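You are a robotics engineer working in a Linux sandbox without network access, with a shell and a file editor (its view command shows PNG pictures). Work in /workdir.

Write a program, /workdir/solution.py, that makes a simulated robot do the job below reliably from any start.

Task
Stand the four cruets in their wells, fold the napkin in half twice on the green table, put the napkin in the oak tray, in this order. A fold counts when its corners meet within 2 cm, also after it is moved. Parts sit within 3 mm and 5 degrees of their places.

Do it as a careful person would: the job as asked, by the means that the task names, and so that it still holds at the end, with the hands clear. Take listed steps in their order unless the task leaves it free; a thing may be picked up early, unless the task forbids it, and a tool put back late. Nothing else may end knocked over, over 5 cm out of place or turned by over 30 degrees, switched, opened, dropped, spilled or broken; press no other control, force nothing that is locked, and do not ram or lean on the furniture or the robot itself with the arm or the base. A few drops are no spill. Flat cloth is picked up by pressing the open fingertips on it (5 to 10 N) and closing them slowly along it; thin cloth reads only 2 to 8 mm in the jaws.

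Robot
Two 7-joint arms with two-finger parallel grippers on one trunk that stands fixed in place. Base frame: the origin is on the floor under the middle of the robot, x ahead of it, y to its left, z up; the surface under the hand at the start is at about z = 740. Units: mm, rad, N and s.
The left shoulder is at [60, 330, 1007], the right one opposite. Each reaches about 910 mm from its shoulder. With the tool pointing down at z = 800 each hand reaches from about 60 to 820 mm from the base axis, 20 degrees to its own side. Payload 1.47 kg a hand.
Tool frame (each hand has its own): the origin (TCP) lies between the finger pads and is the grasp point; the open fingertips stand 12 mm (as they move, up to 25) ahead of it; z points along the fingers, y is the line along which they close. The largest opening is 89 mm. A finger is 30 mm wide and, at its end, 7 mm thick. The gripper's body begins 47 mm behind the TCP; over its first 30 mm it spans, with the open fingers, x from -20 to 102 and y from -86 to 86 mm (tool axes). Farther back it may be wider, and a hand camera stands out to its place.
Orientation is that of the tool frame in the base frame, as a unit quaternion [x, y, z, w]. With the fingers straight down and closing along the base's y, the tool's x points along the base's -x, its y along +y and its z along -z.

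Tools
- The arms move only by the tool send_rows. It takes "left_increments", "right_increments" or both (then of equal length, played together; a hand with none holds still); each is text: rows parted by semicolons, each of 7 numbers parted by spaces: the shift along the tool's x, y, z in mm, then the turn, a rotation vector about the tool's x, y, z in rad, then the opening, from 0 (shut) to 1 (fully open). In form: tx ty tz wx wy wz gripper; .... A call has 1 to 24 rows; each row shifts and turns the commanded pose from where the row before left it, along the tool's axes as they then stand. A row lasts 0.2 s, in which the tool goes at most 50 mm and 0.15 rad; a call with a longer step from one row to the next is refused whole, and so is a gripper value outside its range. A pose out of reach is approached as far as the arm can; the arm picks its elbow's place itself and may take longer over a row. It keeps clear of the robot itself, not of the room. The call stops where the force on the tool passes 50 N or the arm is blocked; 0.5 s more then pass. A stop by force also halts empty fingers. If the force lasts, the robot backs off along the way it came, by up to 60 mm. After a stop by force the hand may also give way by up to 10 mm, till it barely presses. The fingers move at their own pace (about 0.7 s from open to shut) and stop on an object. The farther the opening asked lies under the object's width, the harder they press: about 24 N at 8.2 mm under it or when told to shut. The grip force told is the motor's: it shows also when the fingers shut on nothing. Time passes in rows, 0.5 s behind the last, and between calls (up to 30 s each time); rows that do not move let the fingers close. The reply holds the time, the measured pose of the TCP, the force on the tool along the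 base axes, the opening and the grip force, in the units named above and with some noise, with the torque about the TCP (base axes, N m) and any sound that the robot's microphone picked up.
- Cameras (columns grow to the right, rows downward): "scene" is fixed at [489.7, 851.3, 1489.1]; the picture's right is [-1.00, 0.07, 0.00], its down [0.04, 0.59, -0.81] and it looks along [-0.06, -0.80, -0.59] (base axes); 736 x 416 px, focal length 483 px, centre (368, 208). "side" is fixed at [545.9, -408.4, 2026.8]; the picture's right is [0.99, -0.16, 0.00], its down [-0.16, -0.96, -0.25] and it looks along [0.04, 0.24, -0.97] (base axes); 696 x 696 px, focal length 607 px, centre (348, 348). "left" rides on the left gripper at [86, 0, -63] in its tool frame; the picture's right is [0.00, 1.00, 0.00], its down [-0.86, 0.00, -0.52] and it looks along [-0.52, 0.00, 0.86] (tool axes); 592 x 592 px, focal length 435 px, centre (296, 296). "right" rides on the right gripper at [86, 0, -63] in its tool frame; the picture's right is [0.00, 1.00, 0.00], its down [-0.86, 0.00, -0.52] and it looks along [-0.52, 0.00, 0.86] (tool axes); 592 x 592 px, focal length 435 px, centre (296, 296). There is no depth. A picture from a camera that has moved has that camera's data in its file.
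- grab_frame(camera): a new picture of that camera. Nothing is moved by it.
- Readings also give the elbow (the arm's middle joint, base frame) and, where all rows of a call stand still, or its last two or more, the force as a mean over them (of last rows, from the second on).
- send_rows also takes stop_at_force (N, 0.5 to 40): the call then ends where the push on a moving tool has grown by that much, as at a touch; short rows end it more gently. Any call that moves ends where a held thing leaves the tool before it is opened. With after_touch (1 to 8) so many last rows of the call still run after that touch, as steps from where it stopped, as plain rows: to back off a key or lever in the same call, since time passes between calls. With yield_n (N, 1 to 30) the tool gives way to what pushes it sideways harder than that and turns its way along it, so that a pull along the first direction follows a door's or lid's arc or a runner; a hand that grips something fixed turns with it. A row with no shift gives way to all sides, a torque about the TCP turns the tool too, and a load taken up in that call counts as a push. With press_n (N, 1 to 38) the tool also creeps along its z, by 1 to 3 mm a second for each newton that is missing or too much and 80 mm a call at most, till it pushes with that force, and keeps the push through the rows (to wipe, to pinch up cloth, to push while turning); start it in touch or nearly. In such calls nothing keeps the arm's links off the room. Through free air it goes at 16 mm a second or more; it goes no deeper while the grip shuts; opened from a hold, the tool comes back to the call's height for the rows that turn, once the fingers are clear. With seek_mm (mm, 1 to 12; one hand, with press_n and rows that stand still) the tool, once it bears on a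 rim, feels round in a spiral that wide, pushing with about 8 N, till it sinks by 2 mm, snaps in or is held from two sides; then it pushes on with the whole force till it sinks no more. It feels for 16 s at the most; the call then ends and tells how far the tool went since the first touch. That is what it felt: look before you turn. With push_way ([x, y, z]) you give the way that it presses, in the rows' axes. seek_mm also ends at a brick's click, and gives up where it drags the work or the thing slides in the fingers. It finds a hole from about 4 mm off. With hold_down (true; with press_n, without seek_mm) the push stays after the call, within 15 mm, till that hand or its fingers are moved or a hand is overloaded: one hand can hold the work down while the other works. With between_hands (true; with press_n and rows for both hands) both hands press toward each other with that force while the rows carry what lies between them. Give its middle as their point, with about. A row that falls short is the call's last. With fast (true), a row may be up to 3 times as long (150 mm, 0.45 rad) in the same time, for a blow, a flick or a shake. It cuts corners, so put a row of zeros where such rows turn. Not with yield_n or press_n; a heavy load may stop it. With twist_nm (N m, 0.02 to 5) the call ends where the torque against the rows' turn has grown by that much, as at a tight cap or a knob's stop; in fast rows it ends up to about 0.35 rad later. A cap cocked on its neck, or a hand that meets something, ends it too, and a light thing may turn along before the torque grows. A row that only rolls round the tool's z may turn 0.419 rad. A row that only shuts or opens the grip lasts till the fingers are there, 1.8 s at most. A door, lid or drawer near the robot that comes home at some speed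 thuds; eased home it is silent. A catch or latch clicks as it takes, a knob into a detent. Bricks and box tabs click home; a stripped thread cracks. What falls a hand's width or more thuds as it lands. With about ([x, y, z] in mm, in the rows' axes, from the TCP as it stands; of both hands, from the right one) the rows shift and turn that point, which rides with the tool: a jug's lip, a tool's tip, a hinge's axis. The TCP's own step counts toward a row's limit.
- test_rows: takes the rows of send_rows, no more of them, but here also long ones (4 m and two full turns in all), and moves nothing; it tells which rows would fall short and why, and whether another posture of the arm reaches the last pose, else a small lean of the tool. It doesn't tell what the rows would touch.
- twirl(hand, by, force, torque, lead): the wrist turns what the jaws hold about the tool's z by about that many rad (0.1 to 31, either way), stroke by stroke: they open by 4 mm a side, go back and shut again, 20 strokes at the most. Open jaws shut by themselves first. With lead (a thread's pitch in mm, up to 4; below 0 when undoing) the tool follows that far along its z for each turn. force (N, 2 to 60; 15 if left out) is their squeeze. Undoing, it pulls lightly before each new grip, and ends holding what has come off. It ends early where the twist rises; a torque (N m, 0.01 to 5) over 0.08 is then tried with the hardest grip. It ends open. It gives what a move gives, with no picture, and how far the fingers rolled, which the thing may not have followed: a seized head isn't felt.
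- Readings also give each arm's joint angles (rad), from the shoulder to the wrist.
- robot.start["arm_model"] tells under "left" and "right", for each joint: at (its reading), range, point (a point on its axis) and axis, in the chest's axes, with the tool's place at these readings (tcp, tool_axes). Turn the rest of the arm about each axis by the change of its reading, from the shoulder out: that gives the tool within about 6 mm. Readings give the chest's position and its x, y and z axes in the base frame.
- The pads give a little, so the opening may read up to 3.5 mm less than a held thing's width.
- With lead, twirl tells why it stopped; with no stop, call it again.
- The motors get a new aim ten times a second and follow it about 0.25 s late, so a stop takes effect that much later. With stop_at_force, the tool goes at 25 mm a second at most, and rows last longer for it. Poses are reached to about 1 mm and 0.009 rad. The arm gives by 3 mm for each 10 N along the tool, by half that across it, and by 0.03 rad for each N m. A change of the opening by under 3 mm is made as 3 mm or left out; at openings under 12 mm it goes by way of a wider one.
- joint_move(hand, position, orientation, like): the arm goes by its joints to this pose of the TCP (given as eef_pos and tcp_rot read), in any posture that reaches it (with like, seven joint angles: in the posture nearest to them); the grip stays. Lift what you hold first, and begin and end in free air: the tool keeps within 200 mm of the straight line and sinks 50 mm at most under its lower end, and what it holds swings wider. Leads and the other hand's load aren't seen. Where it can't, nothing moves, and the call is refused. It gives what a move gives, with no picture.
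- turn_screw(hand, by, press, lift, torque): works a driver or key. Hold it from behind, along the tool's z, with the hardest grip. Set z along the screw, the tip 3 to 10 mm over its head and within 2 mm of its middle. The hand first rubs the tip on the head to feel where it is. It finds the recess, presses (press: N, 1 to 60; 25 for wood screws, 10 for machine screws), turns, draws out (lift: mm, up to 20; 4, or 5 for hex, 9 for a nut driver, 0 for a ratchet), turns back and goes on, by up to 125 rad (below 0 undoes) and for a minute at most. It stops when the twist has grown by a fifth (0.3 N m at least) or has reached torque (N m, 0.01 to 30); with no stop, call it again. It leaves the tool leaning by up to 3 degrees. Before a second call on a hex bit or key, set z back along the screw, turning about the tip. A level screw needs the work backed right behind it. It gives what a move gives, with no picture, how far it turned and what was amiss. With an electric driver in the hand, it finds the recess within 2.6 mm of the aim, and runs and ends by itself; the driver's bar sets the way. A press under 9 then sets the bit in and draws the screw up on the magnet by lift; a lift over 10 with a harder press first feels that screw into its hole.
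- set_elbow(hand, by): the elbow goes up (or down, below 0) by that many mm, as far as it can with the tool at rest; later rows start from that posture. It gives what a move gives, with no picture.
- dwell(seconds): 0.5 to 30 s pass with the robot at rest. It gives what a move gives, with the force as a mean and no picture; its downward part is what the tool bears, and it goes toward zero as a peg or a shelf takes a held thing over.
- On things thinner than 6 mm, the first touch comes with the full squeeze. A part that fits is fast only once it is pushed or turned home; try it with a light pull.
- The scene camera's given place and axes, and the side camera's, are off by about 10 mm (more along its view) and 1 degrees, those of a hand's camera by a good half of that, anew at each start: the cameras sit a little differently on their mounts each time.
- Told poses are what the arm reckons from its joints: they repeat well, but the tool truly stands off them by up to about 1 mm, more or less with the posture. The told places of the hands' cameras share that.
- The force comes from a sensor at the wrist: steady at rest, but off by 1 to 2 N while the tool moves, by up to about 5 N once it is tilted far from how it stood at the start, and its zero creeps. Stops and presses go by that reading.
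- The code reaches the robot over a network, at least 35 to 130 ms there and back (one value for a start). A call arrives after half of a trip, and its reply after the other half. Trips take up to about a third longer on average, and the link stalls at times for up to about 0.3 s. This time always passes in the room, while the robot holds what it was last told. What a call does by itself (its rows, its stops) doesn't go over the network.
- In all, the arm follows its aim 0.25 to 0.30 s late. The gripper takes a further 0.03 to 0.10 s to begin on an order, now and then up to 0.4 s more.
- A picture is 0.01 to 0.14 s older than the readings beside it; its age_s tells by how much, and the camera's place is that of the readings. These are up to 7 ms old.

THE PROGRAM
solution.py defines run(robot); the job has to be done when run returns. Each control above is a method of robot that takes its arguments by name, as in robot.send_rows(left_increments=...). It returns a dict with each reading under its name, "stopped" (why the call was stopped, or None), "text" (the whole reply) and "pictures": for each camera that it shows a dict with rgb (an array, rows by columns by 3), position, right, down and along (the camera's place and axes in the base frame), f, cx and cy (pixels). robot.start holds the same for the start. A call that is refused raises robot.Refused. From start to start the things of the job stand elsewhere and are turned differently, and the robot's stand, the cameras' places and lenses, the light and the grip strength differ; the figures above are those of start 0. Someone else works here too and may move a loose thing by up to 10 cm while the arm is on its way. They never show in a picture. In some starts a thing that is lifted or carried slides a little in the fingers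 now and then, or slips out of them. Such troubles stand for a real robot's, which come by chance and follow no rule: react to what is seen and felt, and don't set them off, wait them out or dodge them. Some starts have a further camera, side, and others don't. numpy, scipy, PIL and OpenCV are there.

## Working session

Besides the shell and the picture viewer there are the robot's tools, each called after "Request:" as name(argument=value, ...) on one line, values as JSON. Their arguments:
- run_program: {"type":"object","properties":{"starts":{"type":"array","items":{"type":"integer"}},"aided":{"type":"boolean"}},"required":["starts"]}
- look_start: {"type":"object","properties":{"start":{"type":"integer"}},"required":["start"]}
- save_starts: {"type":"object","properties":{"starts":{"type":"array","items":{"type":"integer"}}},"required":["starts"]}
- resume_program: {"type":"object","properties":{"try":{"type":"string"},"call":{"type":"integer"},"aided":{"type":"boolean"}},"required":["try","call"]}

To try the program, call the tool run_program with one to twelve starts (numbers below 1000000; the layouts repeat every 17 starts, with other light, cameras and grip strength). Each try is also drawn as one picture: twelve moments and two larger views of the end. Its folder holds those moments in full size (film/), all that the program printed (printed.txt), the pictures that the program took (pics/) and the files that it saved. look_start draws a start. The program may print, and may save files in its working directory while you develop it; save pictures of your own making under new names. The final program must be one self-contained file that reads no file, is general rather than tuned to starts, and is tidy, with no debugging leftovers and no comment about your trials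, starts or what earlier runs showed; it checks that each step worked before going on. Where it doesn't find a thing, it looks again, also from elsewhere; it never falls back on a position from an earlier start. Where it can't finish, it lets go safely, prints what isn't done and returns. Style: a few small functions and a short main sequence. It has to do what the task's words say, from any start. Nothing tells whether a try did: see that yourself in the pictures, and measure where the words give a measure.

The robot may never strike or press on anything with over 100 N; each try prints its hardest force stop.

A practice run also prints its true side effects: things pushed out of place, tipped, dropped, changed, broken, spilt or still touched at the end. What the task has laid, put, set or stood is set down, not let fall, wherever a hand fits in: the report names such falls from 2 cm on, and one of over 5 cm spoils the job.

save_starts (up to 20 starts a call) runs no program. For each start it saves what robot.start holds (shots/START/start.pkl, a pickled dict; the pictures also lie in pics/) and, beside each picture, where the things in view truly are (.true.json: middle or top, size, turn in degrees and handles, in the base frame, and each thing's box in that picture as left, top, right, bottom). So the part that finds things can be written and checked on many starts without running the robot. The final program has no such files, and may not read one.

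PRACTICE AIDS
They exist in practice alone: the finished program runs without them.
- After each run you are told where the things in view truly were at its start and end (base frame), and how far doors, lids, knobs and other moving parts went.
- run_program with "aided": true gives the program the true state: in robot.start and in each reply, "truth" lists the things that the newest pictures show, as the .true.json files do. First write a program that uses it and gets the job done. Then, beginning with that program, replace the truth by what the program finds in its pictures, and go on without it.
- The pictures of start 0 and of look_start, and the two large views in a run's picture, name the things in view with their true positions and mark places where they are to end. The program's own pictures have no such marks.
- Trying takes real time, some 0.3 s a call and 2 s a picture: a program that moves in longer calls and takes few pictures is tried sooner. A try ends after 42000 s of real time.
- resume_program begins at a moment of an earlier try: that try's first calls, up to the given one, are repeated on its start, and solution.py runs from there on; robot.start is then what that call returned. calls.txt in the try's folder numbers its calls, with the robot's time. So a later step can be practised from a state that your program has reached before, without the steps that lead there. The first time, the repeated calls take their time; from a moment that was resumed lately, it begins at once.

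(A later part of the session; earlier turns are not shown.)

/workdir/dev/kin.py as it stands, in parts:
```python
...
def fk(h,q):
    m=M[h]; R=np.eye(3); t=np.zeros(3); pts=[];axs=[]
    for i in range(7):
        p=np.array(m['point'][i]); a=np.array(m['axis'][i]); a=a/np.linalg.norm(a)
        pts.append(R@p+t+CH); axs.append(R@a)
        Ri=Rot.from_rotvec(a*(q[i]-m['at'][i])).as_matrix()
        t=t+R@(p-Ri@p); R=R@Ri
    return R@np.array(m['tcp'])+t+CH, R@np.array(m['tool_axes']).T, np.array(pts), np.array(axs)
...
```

View /workdir/v/a.png

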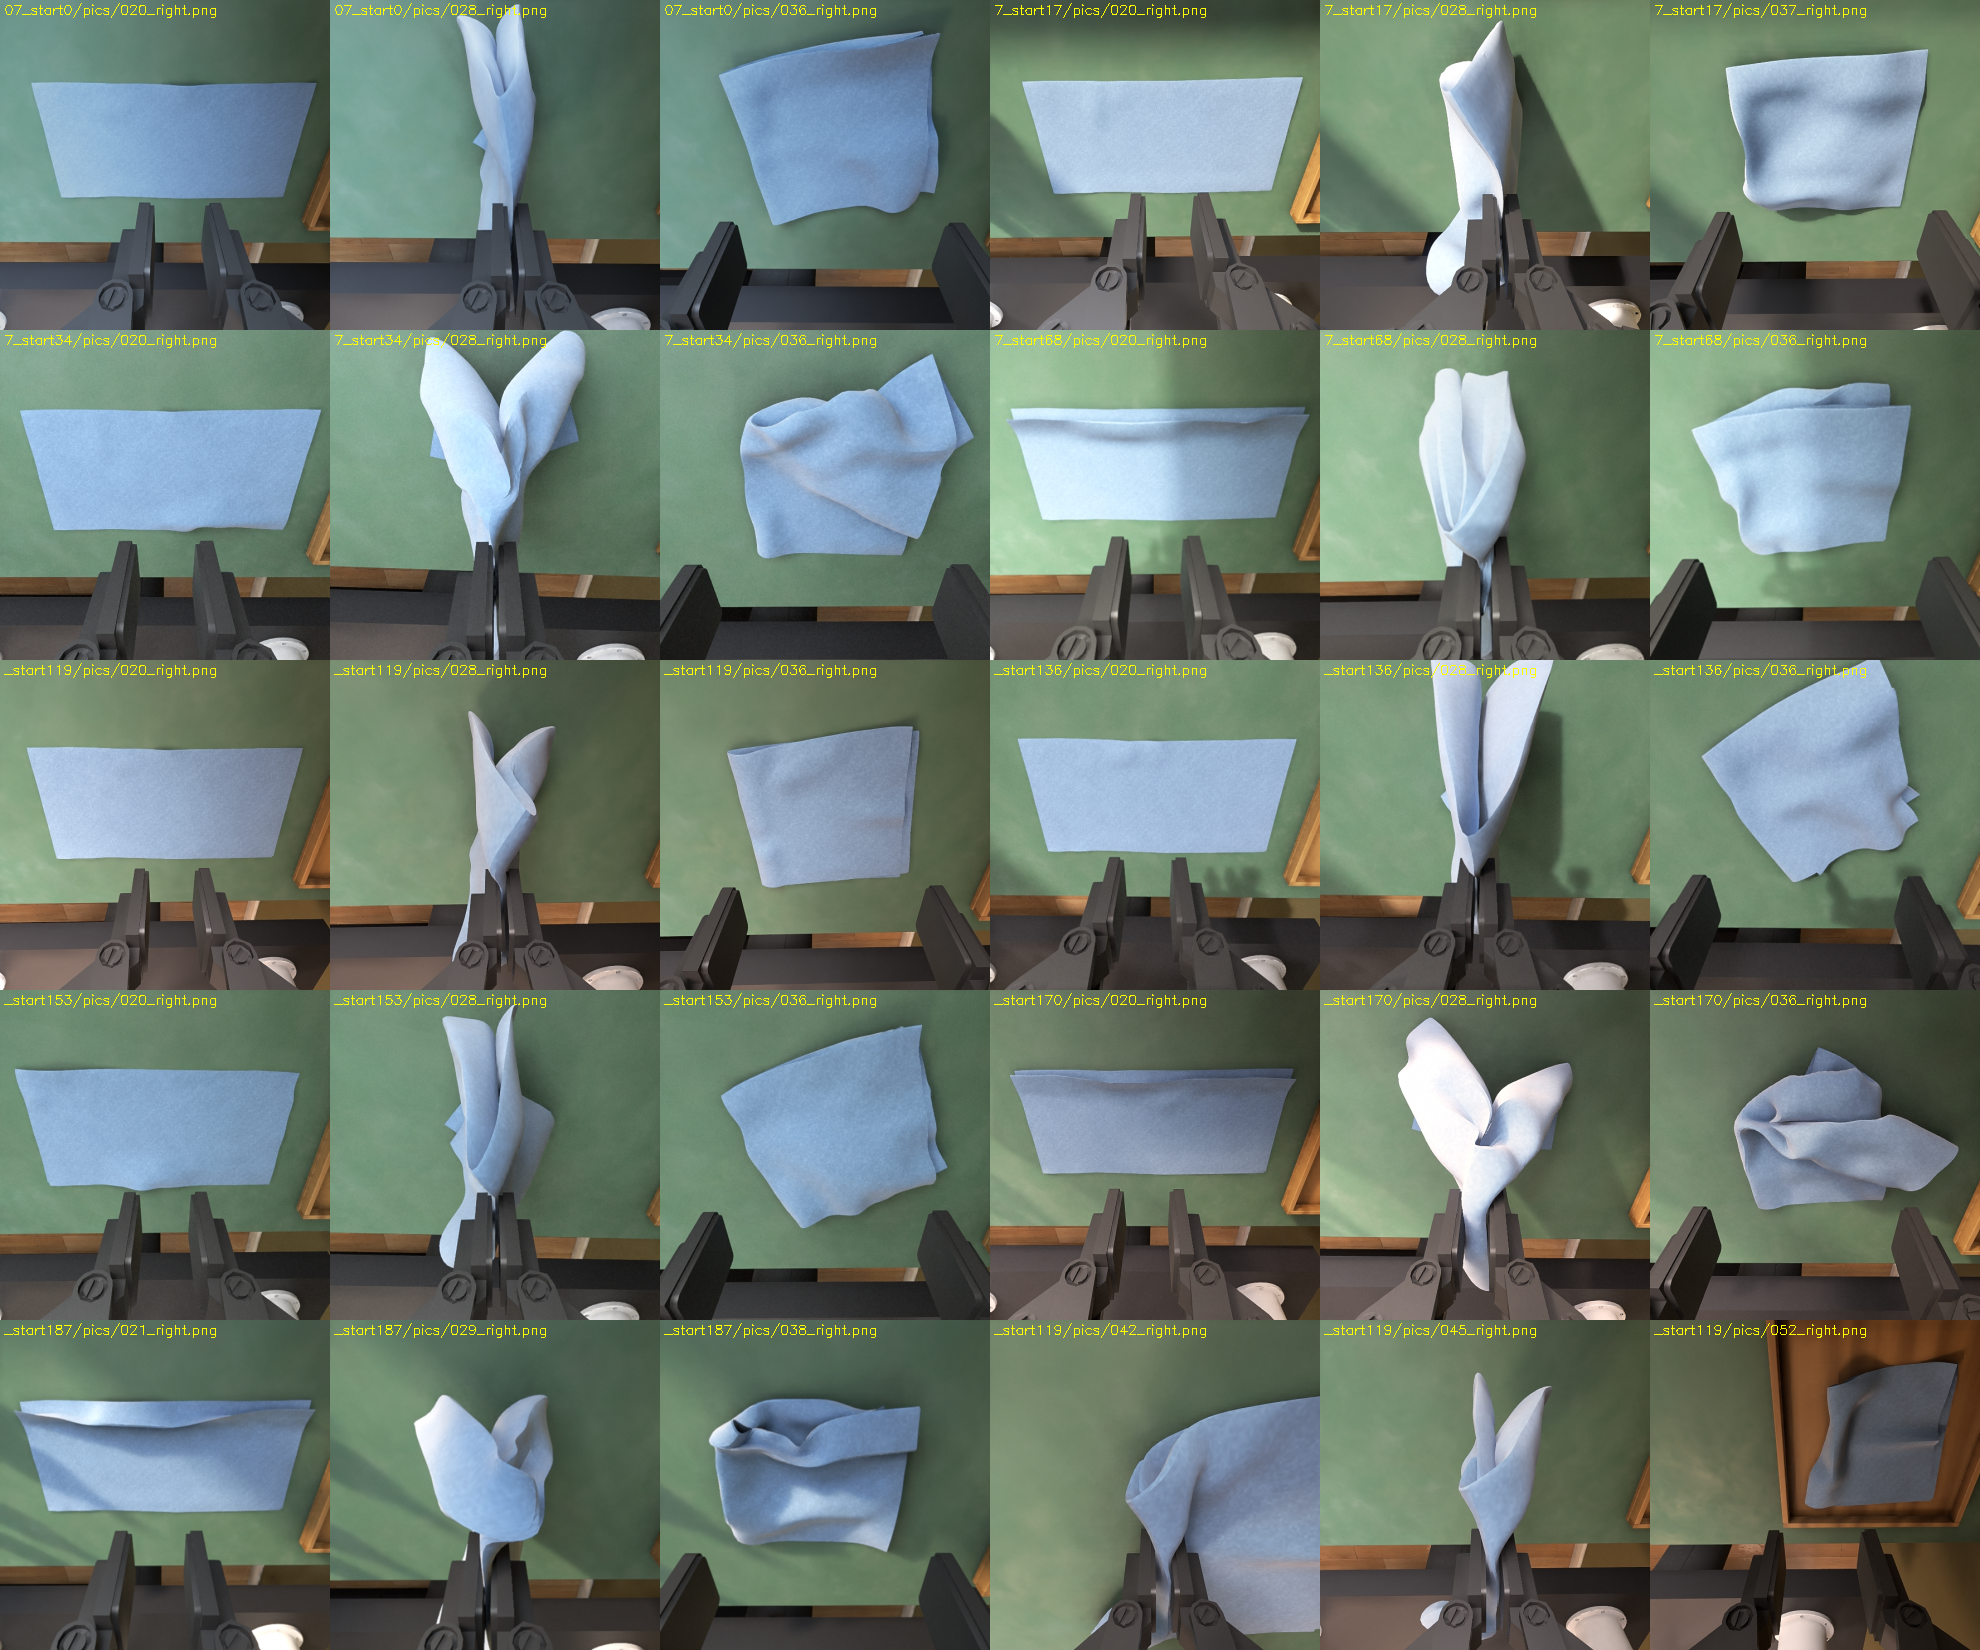

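```bash
cd /workdir; grep NAP runs/007_start119/log.txt | sed 's/call.*real//'; grep -e pressed -e closed runs/007_start119/log.txt | cut -c1-120; cat > /tmp/ov.py <<'E'
import sys; sys.path.insert(0,'dev')
from kin import *
import cv2,json
def proj(c,P):
    d=np.atleast_2d(P)-c['position']; z=d@c['along']; return np.c_[c['cx']+c['f']*(d@c['right'])/z,c['cy']+c['f']*(d@c['down'])/z],z
c=json.load(open('runs/004_start0/pics/016_side.json')); im=cv2.resize(cv2.imread('runs/004_start0/pics/016_side.png'),None,fx=2,fy=2,interpolation=cv2.INTER_CUBIC)
for h,q in dict(left=[0.459,0.834,-0.094,1.412,0.096,0.901,-1.084],right=[0.414,0.894,-0.328,1.353,0.325,0.942,-1.705]).items():
    p,R,pts,axs=fk(h,q)
    for i in (1,3,5):
        uv,z=proj(c,[pts[i]+axs[i]*s for s in (-100,-50,0,50,100)])
        for k,x in enumerate(uv): cv2.circle(im,tuple((x*2).astype(int)),4,(0,0,255) if k>2 else (255,0,0) if k<2 else (0,255,0),-1)
    uv,z=proj(c,[pts[6],p]); cv2.line(im,*[tuple((x*2).astype(int)) for x in uv],(0,255,255),2)
cv2.imwrite('v/a.png',im[50:1100,:1000])
E
python3 /tmp/ov.py
```

```text
NAP start  0 [[723, -226, 741], [671, 106, 741], [339, 54, 741], [387, -273, 741]] top 752.0 open 1.0 {}
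NAP pinched  267 [[704, -233, 741], [653, 101, 741], [359, 61, 741], [410, -275, 741]] top 762.0 open 0.9 {}
NAP up  288 [[567, -254, 753], [514, 79, 753], [494, 78, 754], [551, -253, 753]] top 922.0 open 0.08 {}
NAP fold1  358 [[399, -267, 741], [402, 72, 741], [399, 72, 742], [398, -265, 741]] top 744.0 open 0.51 {}
NAP pinched2  408 [[409, -247, 741], [408, 57, 741], [406, 56, 741], [409, -238, 742]] top 775.0 open 0.44 {}
NAP up2  426 [[414, -97, 741], [414, -86, 741], [409, -67, 748], [426, -118, 753]] top 920.0 open 0.07 {}
NAP laid2  466 [[414, -216, 741], [412, -215, 741], [405, -207, 741], [419, -203, 744]] top 773.0 open 0.25 {}
NAP fold2  485 [[414, -216, 741], [412, -215, 741], [405, -207, 741], [416, -205, 743]] top 752.0 open 0.27 {}
NAP pinched3  527 [[413, -214, 741], [411, -213, 741], [405, -205, 741], [418, -202, 744]] top 769.0 open 0.21 {}
NAP up3  558 [[414, -99, 816], [410, -98, 816], [413, -93, 813], [426, -103, 826]] top 967.0 open 0.07 {}
NAP laid3  661 [[388, -509, 750], [385, -508, 750], [384, -508, 749], [401, -499, 752]] top 780.0 open 0.21 {}
NAP tray  681 [[387, -510, 750], [384, -508, 750], [384, -508, 749], [400, -501, 752]] top 779.0 open 0.23 {}
pressed left call 5 t 8.8 [509.6, 50.0, 764.3] F [-0.8, 0.2, 5.5] gap 48.9 1.1 elb [219, 232, 1239] q [0.6, 0.5, 0.0, 2.
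pressed right call 5 t 8.8 [551.1, -219.2, 765.6] F [-1.5, -0.2, 8.8] gap 48.9 0.9 elb [215, -251, 1248] q [0.6, 0.5, -0
closed left call 6 t 27.6 [510.7, 49.7, 766.0] F [0.7, -0.5, 5.8] gap 2.1 28.0 elb [219, 233, 1238] q [0.5, 0.5, 0.0, 2.
closed right call 6 t 27.6 [551.8, -219.3, 767.3] F [0.1, 0.2, 6.3] gap 2.1 27.4 elb [214, -252, 1249] q [0.6, 0.5, -0.3
pressed right call 19 t 45.0 [495.5, -96.8, 763.9] F [-1.5, -0.9, 7.9] gap 60.3 2.0 elb [176, -198, 1246] q [1.0, 0.5, -
closed right call 20 t 49.6 [495.9, -95.9, 767.7] F [-0.9, 0.3, 5.5] gap 2.9 27.9 elb [173, -198, 1249] q [1.0, 0.5, -0.
pressed right call 33 t 65.0 [494.8, -63.5, 765.5] F [-0.8, -0.2, 3.3] gap 55.9 0.6 elb [178, -190, 1242] q [1.0, 0.5, -
closed right call 34 t 67.8 [495.7, -89.4, 768.8] F [0.0, 1.7, 6.5] gap 7.3 6.0 elb [176, -202, 1249] q [1.0, 0.5, -0.5,
```

View /workdir/v/a.png

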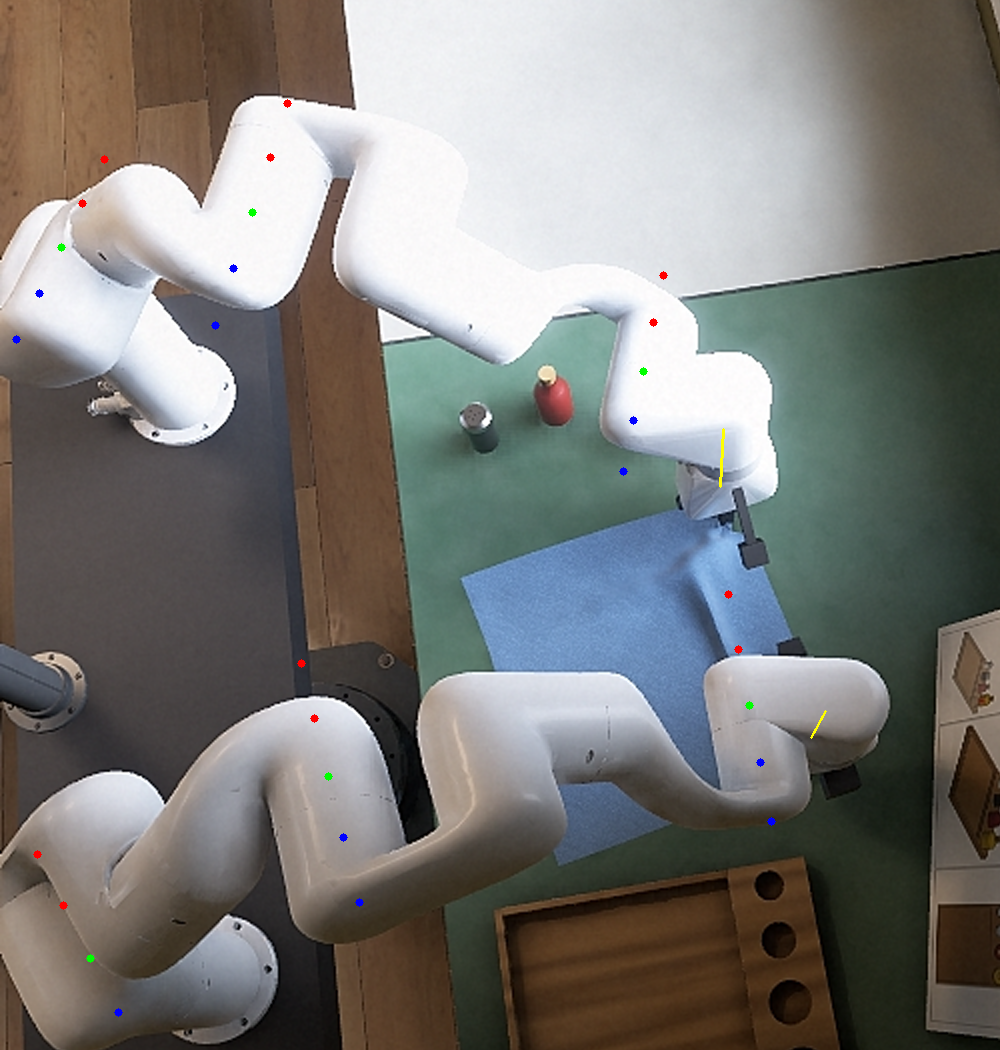

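```bash
cd /workdir; cat > /tmp/ov.py <<'E'
import sys; sys.path.insert(0,'dev')
from kin import *
import cv2,json
def proj(c,P):
    d=np.atleast_2d(P)-c['position']; z=d@c['along']; return np.c_[c['cx']+c['f']*(d@c['right'])/z,c['cy']+c['f']*(d@c['down'])/z]
out=[]
for s,cam,h in [(4,'scene','right'),(4,'scene','left'),(7,'scene','right'),(8,'side','left')]:
    d=pickle.load(open(f'shots/{s}/start.pkl','rb')); c=d['pictures'][cam]
    p=np.array(d[h+'_eef_pos']); R=Rot.from_quat(d[h+'_tcp_rot'])
    # rectify onto the tool's x-z plane
    xs,zs=np.meshgrid(np.arange(-130,150,0.6),np.arange(-300,50,0.6))
    P=p+R.apply(np.c_[xs.ravel(),0*xs.ravel(),zs.ravel()]); uv=proj(c,P).astype(np.float32)
    im=cv2.remap(c['rgb'][...,::-1].copy(),uv[:,0].reshape(xs.shape),uv[:,1].reshape(xs.shape),cv2.INTER_CUBIC)
    im=(255*(im/255.)**0.6).astype(np.uint8)
    for x in range(-100,150,50): cv2.line(im,(int((x+130)/.6),0),(int((x+130)/.6),999),(0,255,255) if x==0 else (0,160,0),1)
    for z in range(-300,50,50): cv2.line(im,(0,int((z+300)/.6)),(999,int((z+300)/.6)),(0,255,255) if z==0 else (0,160,0),1)
    out.append(im)
cv2.imwrite('v/a.png',np.hstack(out))
E
python3 /tmp/ov.py
```

```text
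(no output)
```

View /workdir/v/a.png

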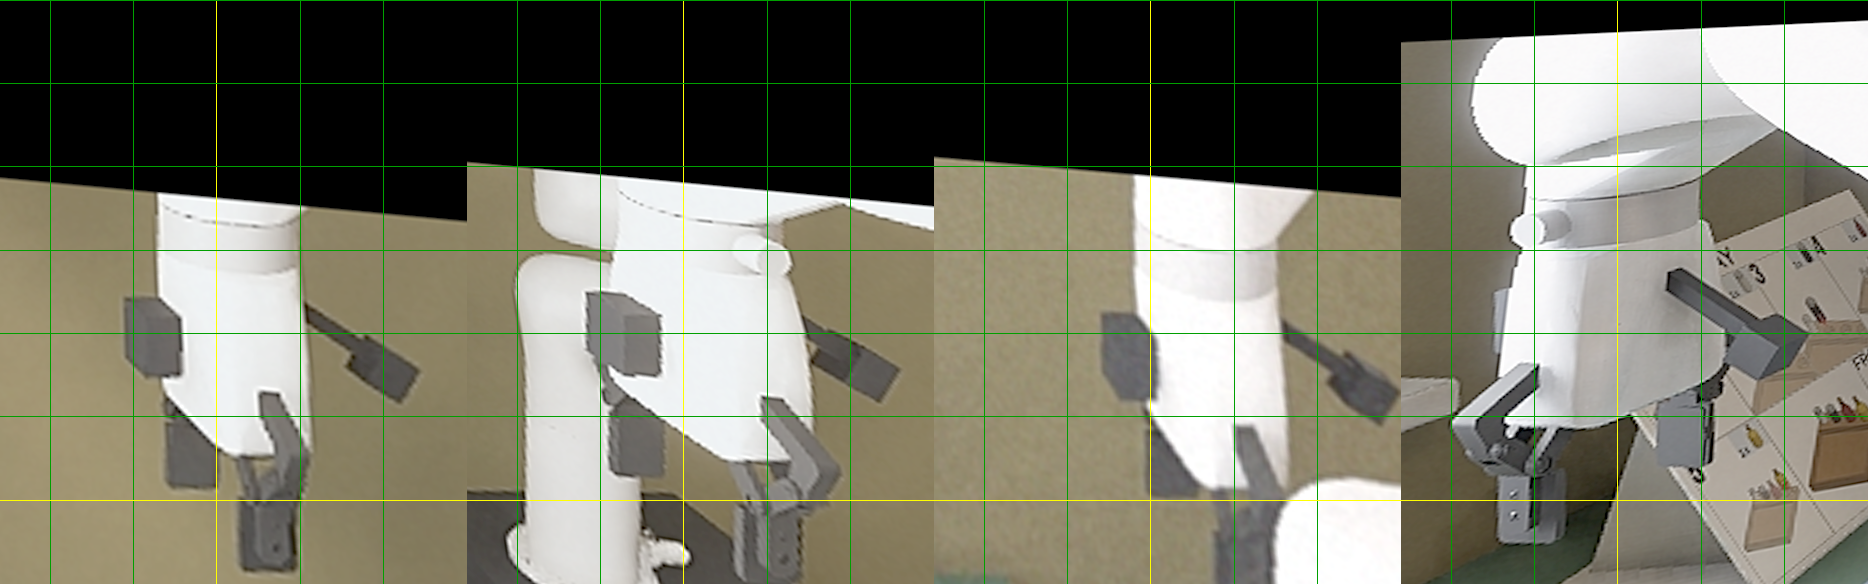

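```bash
cd /workdir; ls; ls dev tools runs; cat dev/lib.py; cat dev/kin.py
```

```text
dev
pics
runs
shots
solution.py
start0
tools
v
dev:
e1.py
e2.py
e3.py
e4.py
kin.py
lib.py

runs:
002_start0
003_start0
004_start0
005_start0
005_start1
005_start14
006_start0
006_start1
006_start11
006_start14
007_start0
007_start102
007_start119
007_start136
007_start153
007_start17
007_start170
007_start187
007_start34
007_start51
007_start68
007_start85

tools:
crop.py
mont.py
summ.py
import numpy as np, time, pickle, cv2
from scipy.spatial.transform import Rotation as Rot
_out=open('log.txt','w')
_print=print
def print(*a): _print(*a,file=_out,flush=True)
np.set_printoptions(precision=1,suppress=True,linewidth=200)
TABLE=740.0; GAP=88.9
def down(yaw=0.0, lean=0.0, toward=0.0):
    """fingers down, turned by yaw; fingertips leaning by lean towards the heading toward"""
    t=np.radians(toward); ax=np.array([np.sin(t),-np.cos(t),0])
    return Rot.from_rotvec(ax*np.radians(lean))*Rot.from_euler('z',yaw,degrees=True)*Rot.from_quat([0,1,0,0])
def tip(gap): return 12+np.sqrt(55**2-(35.465-(GAP-gap)/2)**2)-42.04
def unit(deg): return np.array([np.cos(np.radians(deg)),np.sin(np.radians(deg)),0])
UP=np.array([0,0,1.0])
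class Bot:
    def __init__(s,robot):
        s.robot=robot; s.r=dict(robot.start); s.g={h:min(1,s.r[h+'_finger_gap']/GAP) for h in('left','right')}; s.n=0; s.t0=time.time()
        for h in s.g:
            if s.r[h+'_grasp_force']>5: s.g[h]=0
        s.truth=s.r.get('truth')
    def pose(s,h): return np.array(s.r[h+'_eef_pos'],float), Rot.from_quat(s.r[h+'_tcp_rot'])
    def took(s,r):
        s.r.update(r); s.n+=1
        ex=[l for l in r['text'].split('\n') if not l.startswith(('left_','right_','chest','time_s','head pan')) and 'joints allow' not in l and 'stops so far' not in l]
        if ex: print('  #',s.n,r.get('time_s'),ex)
        return r.get('stopped')
    def play(s,paths,**kw):
        """paths: hand -> list of (p,R,g)"""
        n=len(next(iter(paths.values())))
        prev={h:s.pose(h) for h in paths}
        for i in range(0,n,24):
            args={}
            for h,path in paths.items():
                p0,R0=prev[h]; rows=[]
                for p,R,g in path[i:i+24]:
                    rows.append(' '.join('%.4f'%v for v in [*R0.inv().apply(p-p0),*(R0.inv()*R).as_rotvec(),g])); p0,R0=p,R; s.g[h]=g
                prev[h]=(p0,R0); args[h+'_increments']=';'.join(rows)
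            st=s.took(s.robot.send_rows(**args,**kw))
            if st: return st
    def go(s,goals,step=40,turn=0.13,**kw):
        """goals: hand -> (p,R,g) ; None keeps"""
        G={}; n=1
        for h,(p,R,g) in goals.items():
            p0,R0=s.pose(h); p=p0 if p is None else np.array(p,float); R=R0 if R is None else R; g=s.g[h] if g is None else g/GAP
            G[h]=(p0,R0,p,(R*R0.inv()).as_rotvec(),g)
            n=int(max(n,np.ceil(np.linalg.norm(p-p0)/step),np.ceil((R*R0.inv()).magnitude()/turn)))
        return s.play({h:[(p0+(p-p0)*k/n,Rot.from_rotvec(rv*k/n)*R0,g) for k in range(1,n+1)] for h,(p0,R0,p,rv,g) in G.items()},**kw)
    def grip(s,hands,gaps,**kw):
        return s.play({h:[(*s.pose(h),g/GAP) for g in gaps] for h in hands},**kw)
    def jm(s,h,p,R,like):
        return s.took(s.robot.joint_move(hand=h,position=[float(v) for v in p],orientation=[float(v) for v in R.as_quat()],like=[float(v) for v in like]))
    def snap(s,*cams):
        out=[]
        for c in cams:
            r=s.robot.grab_frame(camera=c); s.n+=1; s.truth=r.get('truth'); out.append(r['pictures'][c])
        return out
    def thing(s,name): return [t for t in s.truth if t['name']==name and 'centre' in t][0]
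    def nap(s,tag=''):
        t=s.thing('napkin'); c=np.array(t['own_corners']); print('NAP',tag,'call',s.n,'t',s.r['time_s'],'real',round(time.time()-s.t0),c.astype(int).tolist(),'top',t['top_z'],'open',t.get('lies_open'),{k:v for k,v in t.items() if k not in('name','centre','corners','top_z','own_corners','lies_open','box')})
        return c
    def say(s,tag,*hands):
        for h in hands: print(tag,h,'call',s.n,'t',s.r['time_s'],s.r[h+'_eef_pos'],'F',s.r[h+'_force'],'gap',s.r[h+'_finger_gap'],s.r[h+'_grasp_force'],'elb',[int(x) for x in s.r[h+'_elbow']],'q',[round(x,1) for x in s.r[h+'_joint angles']])
def posture(b,h,p,yaw,inward=0.9):
    sg=1 if h=='right' else -1
    az=sg*np.arctan2(p[1]+sg*330,p[0]-60)
    like=[az+inward,0.45,-inward,1.9,0.3,1.2,np.clip(az-np.pi-sg*np.radians(yaw),-3,3)]
    return b.jm(h,p,down(yaw),like)
def pinch(b,spots,op,force=6,steps=6):
    """spots: hand -> (point of inner pad on table, outward dir, R). inner finger stays"""
    def at(h,g,dz=0):
        p,o,R=spots[h]; q=p+o*g/2; q[2]=p[2]+tip(g)+dz; return q
    ops=op if isinstance(op,dict) else {h:op for h in spots}
    b.go({h:(at(h,ops[h],60),spots[h][2],ops[h]) for h in spots})
    b.go({h:(at(h,ops[h],3),spots[h][2],ops[h]) for h in spots},step=25)
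    b.play({h:[(*b.pose(h),ops[h]/GAP)]*2 for h in spots},press_n=force); b.say('pressed',*spots)
    paths={}
    for h in spots:
        p0,R0=b.pose(h); gs=list(np.linspace(ops[h],0,steps+1)[1:])
        paths[h]=[(p0+at(h,g)-at(h,ops[h]),R0,g/GAP) for g in gs]; paths[h].append(paths[h][-1])
    b.play(paths,press_n=force); b.say('closed',*spots)
def axes(FR,FL,NL,NR):
    u=(FR+FL-NL-NR); u[2]=0; u/=np.linalg.norm(u); v=np.cross(UP,u); return u,v,np.degrees(np.arctan2(u[1],u[0]))
def flat(p,z=TABLE): return np.array([p[0],p[1],z],float)
def startno():
    import os
    return int(os.getcwd().split('start')[-1].split('_')[0])
def variant(robot,table):
    k=robot.start['left_eef_pos']
    return table[min(table,key=lambda s:np.linalg.norm(np.array(KEY[s])-k))]
KEY= {0: [424.5, 184.6, 1060.1], 1: [486.9, 620.5, 1013.5], 2: [370.5, 277.6, 1073.3], 3: [343.3, 613.0, 1025.8], 4: [346.4, 181.6, 1116.2], 5: [365.0, 142.6, 1086.6], 6: [442.6, 298.4, 988.1], 7: [428.2, 175.2, 1012.8], 8: [458.5, 272.8, 1011.7], 9: [451.8, 311.0, 987.8], 10: [375.3, 111.0, 1068.7], 11: [471.7, 251.0, 984.7], 12: [412.5, 210.6, 1027.3], 13: [419.8, 194.7, 1017.1], 14: [484.6, 234.8, 1009.9], 15: [433.1, 163.5, 992.4], 16: [459.2, 308.2, 989.9]}
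def pinch2(b,spots,op,force=6,steps=10,keep=0.0,deep=0):
    """spots: hand -> (centre on the table, R, shift of the centre while closing)"""
    def at(h,g,dz=0):
        p,R,sh=spots[h]; return p+sh*(1-g/op)+UP*(tip(g)+dz)
    b.go({h:(at(h,op,50),spots[h][1],op) for h in spots})
    b.go({h:(at(h,op,3),spots[h][1],op) for h in spots},step=25)
    b.play({h:[(*b.pose(h),op/GAP)]*2 for h in spots},press_n=force); b.say('pressed',*spots)
    paths={}
    for h in spots:
        p0,R0=b.pose(h); gs=list(np.linspace(op,0,steps+1)[1:])
        paths[h]=[(p0+at(h,g)-at(h,op)+R0.apply([0.15*(-1)**i,0,0]),R0,g/GAP) for i,g in enumerate(gs+[0])]
    b.play(paths,press_n=force); b.say('closed',*spots)
def laypath(end,head,yaw,hang,lean,lean0=0,endz=10,n=14):
    """fingertip path ending over `end`, moving along heading head"""
    d=unit(head); out=[]
    for t in np.linspace(0,1,n+1):
        z=np.interp(t,[0,0.25,0.9,1],[hang+10,hang-18,endz+4,endz]); x=np.interp(t,[0,0.25,0.9,1],[0,50,hang+25,hang+40])-(hang+40)
        R=down(yaw,lean0+(lean-lean0)*t,head+180)
        out.append((end+d*x+UP*z-R.apply([0,0,25]),R,0))
    return out
def spread(c):
    return 'pairs R %.0f L %.0f all %.0f'%(np.linalg.norm(c[0]-c[3]),np.linalg.norm(c[1]-c[2]),max(np.linalg.norm(p-q) for p in c for q in c))
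import numpy as np, pickle
from scipy.spatial.transform import Rotation as Rot
d=pickle.load(open('/workdir/shots/0/start.pkl','rb'))
M=d['arm_model']; CH=np.array(d['chest position'])
def fk(h,q):
    m=M[h]; R=np.eye(3); t=np.zeros(3); pts=[];axs=[]
    for i in range(7):
        p=np.array(m['point'][i]); a=np.array(m['axis'][i]); a=a/np.linalg.norm(a)
        pts.append(R@p+t+CH); axs.append(R@a)
        Ri=Rot.from_rotvec(a*(q[i]-m['at'][i])).as_matrix()
        t=t+R@(p-Ri@p); R=R@Ri
    return R@np.array(m['tcp'])+t+CH, R@np.array(m['tool_axes']).T, np.array(pts), np.array(axs)
def jac(h,q):
    p,R,pts,axs=fk(h,q)
    return np.vstack([np.cross(axs,p-pts).T/1000,axs.T])
def track(h,q,p1,R1,n=40,w=1.0):
    q=np.array(q,float); p0,R0,_,_=fk(h,q); rv=Rot.from_matrix(R1@R0.T).as_rotvec()
    for k in range(1,n+1):
        pt=p0+(p1-p0)*k/n; Rt=Rot.from_rotvec(rv*k/n).as_matrix()@R0
        for _ in range(3):
            p,R,_,_=fk(h,q); e=np.r_[(pt-p)/1000,Rot.from_matrix(Rt@R.T).as_rotvec()]
            J=jac(h,q); q+=J.T@np.linalg.solve(J@J.T+1e-5*np.eye(6),e)
    return q
def down(yaw=0.0, pitch=0.0):
    return (Rot.from_euler('z',yaw,degrees=True)*Rot.from_euler('y',pitch,degrees=True)*Rot.from_quat([0,1,0,0])).as_matrix()
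if __name__=='__main__':
    np.set_printoptions(precision=3,suppress=True)
    q=M['right']['at']
    q=track('right',q,np.array([560,-429.8,946.6]),down()); print(q,fk('right',q)[2][3]); print('real 1.751, -0.59, -1.712, 1.88, -0.62, 1.237, -2.902')
    q=track('right',q,np.array([611.7, -430.5, 861.3]),down()); print(q,fk('right',q)[2][3]); print('real 2.042, -0.794, -1.974, 1.759, -0.799, 1.152, -2.822')
    for h in M:
        p,R,pts,axs=fk(h,np.zeros(7)); print(h,p,R); print(np.c_[pts,axs])
```

```bash
cd /workdir; cat dev/e4.py; cat tools/summ.py; cat tools/mont.py; cat tools/crop.py; ls shots/0 shots/0/pics
```

```text
def run(robot):
    k=startno()//17
    V=dict(op=[42,48,54,60,70,80][k%6],inset=[12,30][k//6%2],lean=25,lean0=0,op2=[54,60,48,42,66,80][k%6],x2=[85,72][k//6%2],d3=[48,36,60][k%3],out3=[8,8,8,20][k%4])
    print(V)
    b=Bot(robot); FR,FL,NL,NR=b.nap('start'); u,v,a=axes(FR,FL,NL,NR); tray=np.array(b.thing('oak tray')['centre'])
    posture(b,'right',[480,-200,950],-90); posture(b,'left',[480,200,950],90,0.0)
    Y={'left':90,'right':-90}
    P={'left':flat((FL+NL)/2-v*V['inset']),'right':flat((FR+NR)/2+v*V['inset'])}
    pinch2(b,{h:(P[h],down(a+Y[h]),0*UP) for h in P},V['op'])
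    b.snap('left','right'); b.nap('pinched')
    hang=172-V['op']/2; w=np.linalg.norm(P['left']-P['right'])+4
    b.go({h:(b.pose(h)[0]+UP*(hang+20),None,None) for h in P},step=30); b.say('up',*P); b.snap('left'); b.nap('up')
    end=np.array([550,tray[1]+335,TABLE])
    paths={h:laypath(end+unit(Y[h])*w/2,0,Y[h],hang,V['lean'],V['lean0'],n=12) for h in P}
    b.go({h:(paths[h][0][0],paths[h][0][1],None) for h in P},step=30)
    b.play({h:paths[h][1:] for h in P}); b.say('laid',*P)
    b.go({h:(b.pose(h)[0]+UP*6,None,24) for h in P})
    b.go({h:(b.pose(h)[0]+UP*60+unit(0)*35,None,None) for h in P},step=30)
    b.go({'left':([400,420,1000],down(90),None),'right':(end+[-10,0,230],down(-180),None)})
    b.snap('right'); c=b.nap('fold1'); print('RES1',spread(c))
    if max(np.linalg.norm(c[0]-c[3]),np.linalg.norm(c[1]-c[2]))>40: return
    Rr,Ll=(c[0]+c[3])/2,(c[1]+c[2])/2; v=flat(Ll-Rr,0); v/=np.linalg.norm(v); u=np.cross(v,UP); a=np.degrees(np.arctan2(u[1],u[0]))
    p=flat((Rr+Ll)/2+u*(167-V['x2']))
    h='right'
    pinch2(b,{h:(p+UP*2,down(a-180),0*UP)},V['op2']); b.snap('right'); b.nap('pinched2')
    hang=172-V['op2']/2
    b.go({h:(b.pose(h)[0]+UP*(hang+20),None,None)},step=30); b.say('up',h); b.snap('right'); b.nap('up2')
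    end=p+unit(90)*40
    path=laypath(end,90,-180,hang,V['lean'],V['lean0'],14,n=12)
    b.go({h:(path[0][0],path[0][1],None)},step=30)
    b.play({h:path[1:]}); b.say('laid',h); b.snap('right'); b.nap('laid2')
    b.go({h:(b.pose(h)[0]+UP*6,None,28)})
    b.go({h:(b.pose(h)[0]+UP*60+unit(90)*35,None,None)},step=30)
    b.go({h:(end+[20,-60,150],down(-180),GAP)})
    pic=b.snap('right')[0]; c=b.nap('fold2'); print('RES2',spread(c))
    if max(np.linalg.norm(p-q) for p in c for q in c)>40: return
    pts=blue_points(pic,746); mid=c[:,0].mean()+83
    crease=np.percentile(pts[abs(pts[:,0]-mid)<20,1],99.7)+(c[:,1].min()-np.percentile(pts[pts[:,0]<mid-50,1],0.3))
    print('crease',crease,'len',crease-c[:,1].mean())
    op=V['d3']+V['out3']
    pinch2(b,{h:(np.array([mid,crease-V['d3']+op/2,TABLE+4]),down(-180),-unit(90)*op/2)},op); b.snap('right'); b.nap('pinched3')
    hang=168-V['d3']
    b.go({h:(b.pose(h)[0]+UP*(hang+70),None,None)},step=30); b.say('up',h); b.snap('right'); b.nap('up3')
    end=np.array([tray[0]-36,tray[1]-84+hang,748])
    path=laypath(end,90,-180,hang+10,10,0,8,n=12)
    b.go({h:(path[0][0]+UP*30,path[0][1],None)},step=30)
    b.play({h:path}); b.say('laid',h); b.snap('right'); b.nap('laid3')
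    b.go({h:(b.pose(h)[0]+UP*4+unit(90)*14,None,40)},step=5)
    b.go({h:(b.pose(h)[0]+UP*160+unit(90)*10,down(-180),None)},step=30)
    b.snap('right'); c=b.nap('tray'); print('RES3',spread(c))
def blue_points(pic,z):
    im=pic['rgb'].astype(float); m=(im[...,2]>im[...,1]*1.08)&(im[...,2]>im[...,0]*1.25)&(im[...,2]>60)
    n,lab,st,_=cv2.connectedComponentsWithStats(m.astype(np.uint8)); m=lab==1+np.argmax(st[1:,4])
    vv,uu=np.nonzero(m); d=np.outer((uu-pic['cx'])/pic['f'],pic['right'])+np.outer((vv-pic['cy'])/pic['f'],pic['down'])+pic['along']
    return pic['position']+d*((z-pic['position'][2])/d[:,2])[:,None]
import json,pickle,sys,glob
for s in map(int,sys.argv[1:]):
    d=pickle.load(open(f'shots/{s}/start.pkl','rb'))
    th={}
    for f in glob.glob(f'shots/{s}/pics/*.true.json'):
        for t in json.load(open(f))['things']:
            th[t['name']+('T' if 'top' in t else '')]=t
    print('==',s,list(d['pictures']),d['left_eef_pos'],d['right_eef_pos'],d['chest position'], 'scene',d['pictures']['scene']['position'],d['pictures']['scene']['rgb'].shape,d['pictures']['left']['rgb'].shape,d['pictures']['left']['f'])
    for n,t in th.items():
        print('   ',n,{k:v for k,v in t.items() if k not in('name','box','own_corners','tilt','lies_open')})
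import sys,cv2,numpy as np
out=sys.argv[1]; cols=int(sys.argv[2]); w=int(sys.argv[3]); fs=sys.argv[4:]
ims=[]
for f in fs:
    im=cv2.imread(f)
    if im is None: continue
    im=cv2.resize(im,(w,int(im.shape[0]*w/im.shape[1])),interpolation=cv2.INTER_AREA if w<im.shape[1] else cv2.INTER_CUBIC)
    cv2.putText(im,f[-28:],(4,14),0,0.45,(0,255,255),1)
    ims.append(im)
h=max(i.shape[0] for i in ims)
ims=[np.pad(i,((0,h-i.shape[0]),(0,0),(0,0))) for i in ims]
while len(ims)%cols: ims.append(np.zeros_like(ims[0]))
cv2.imwrite(out,np.vstack([np.hstack(ims[i:i+cols]) for i in range(0,len(ims),cols)]))
import sys,cv2,numpy as np
out=sys.argv[1]; cols=int(sys.argv[2]); x0,y0,x1,y1=map(int,sys.argv[3].split(',')); k=float(sys.argv[4]); fs=sys.argv[5:]
ims=[]
for f in fs:
    im=cv2.imread(f)[y0:y1,x0:x1]
    m=np.percentile(im,98); im=(255*np.clip(im/m,0,1)**0.8).astype(np.uint8)
    im=cv2.resize(im,None,fx=k,fy=k,interpolation=cv2.INTER_CUBIC)
    cv2.putText(im,f.replace('runs/','').replace('/pics','').replace('.png',''),(4,14),0,0.45,(0,255,255),1)
    ims.append(im)
while len(ims)%cols: ims.append(np.zeros_like(ims[0]))
cv2.imwrite(out,np.vstack([np.hstack(ims[i:i+cols]) for i in range(0,len(ims),cols)]))
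shots/0:
pics
start.pkl

shots/0/pics:
000_left.json
000_left.png
000_left.true.json
000_right.json
000_right.png
000_right.true.json
000_scene.json
000_scene.png
000_scene.true.json
000_side.json
000_side.png
000_side.true.json
```

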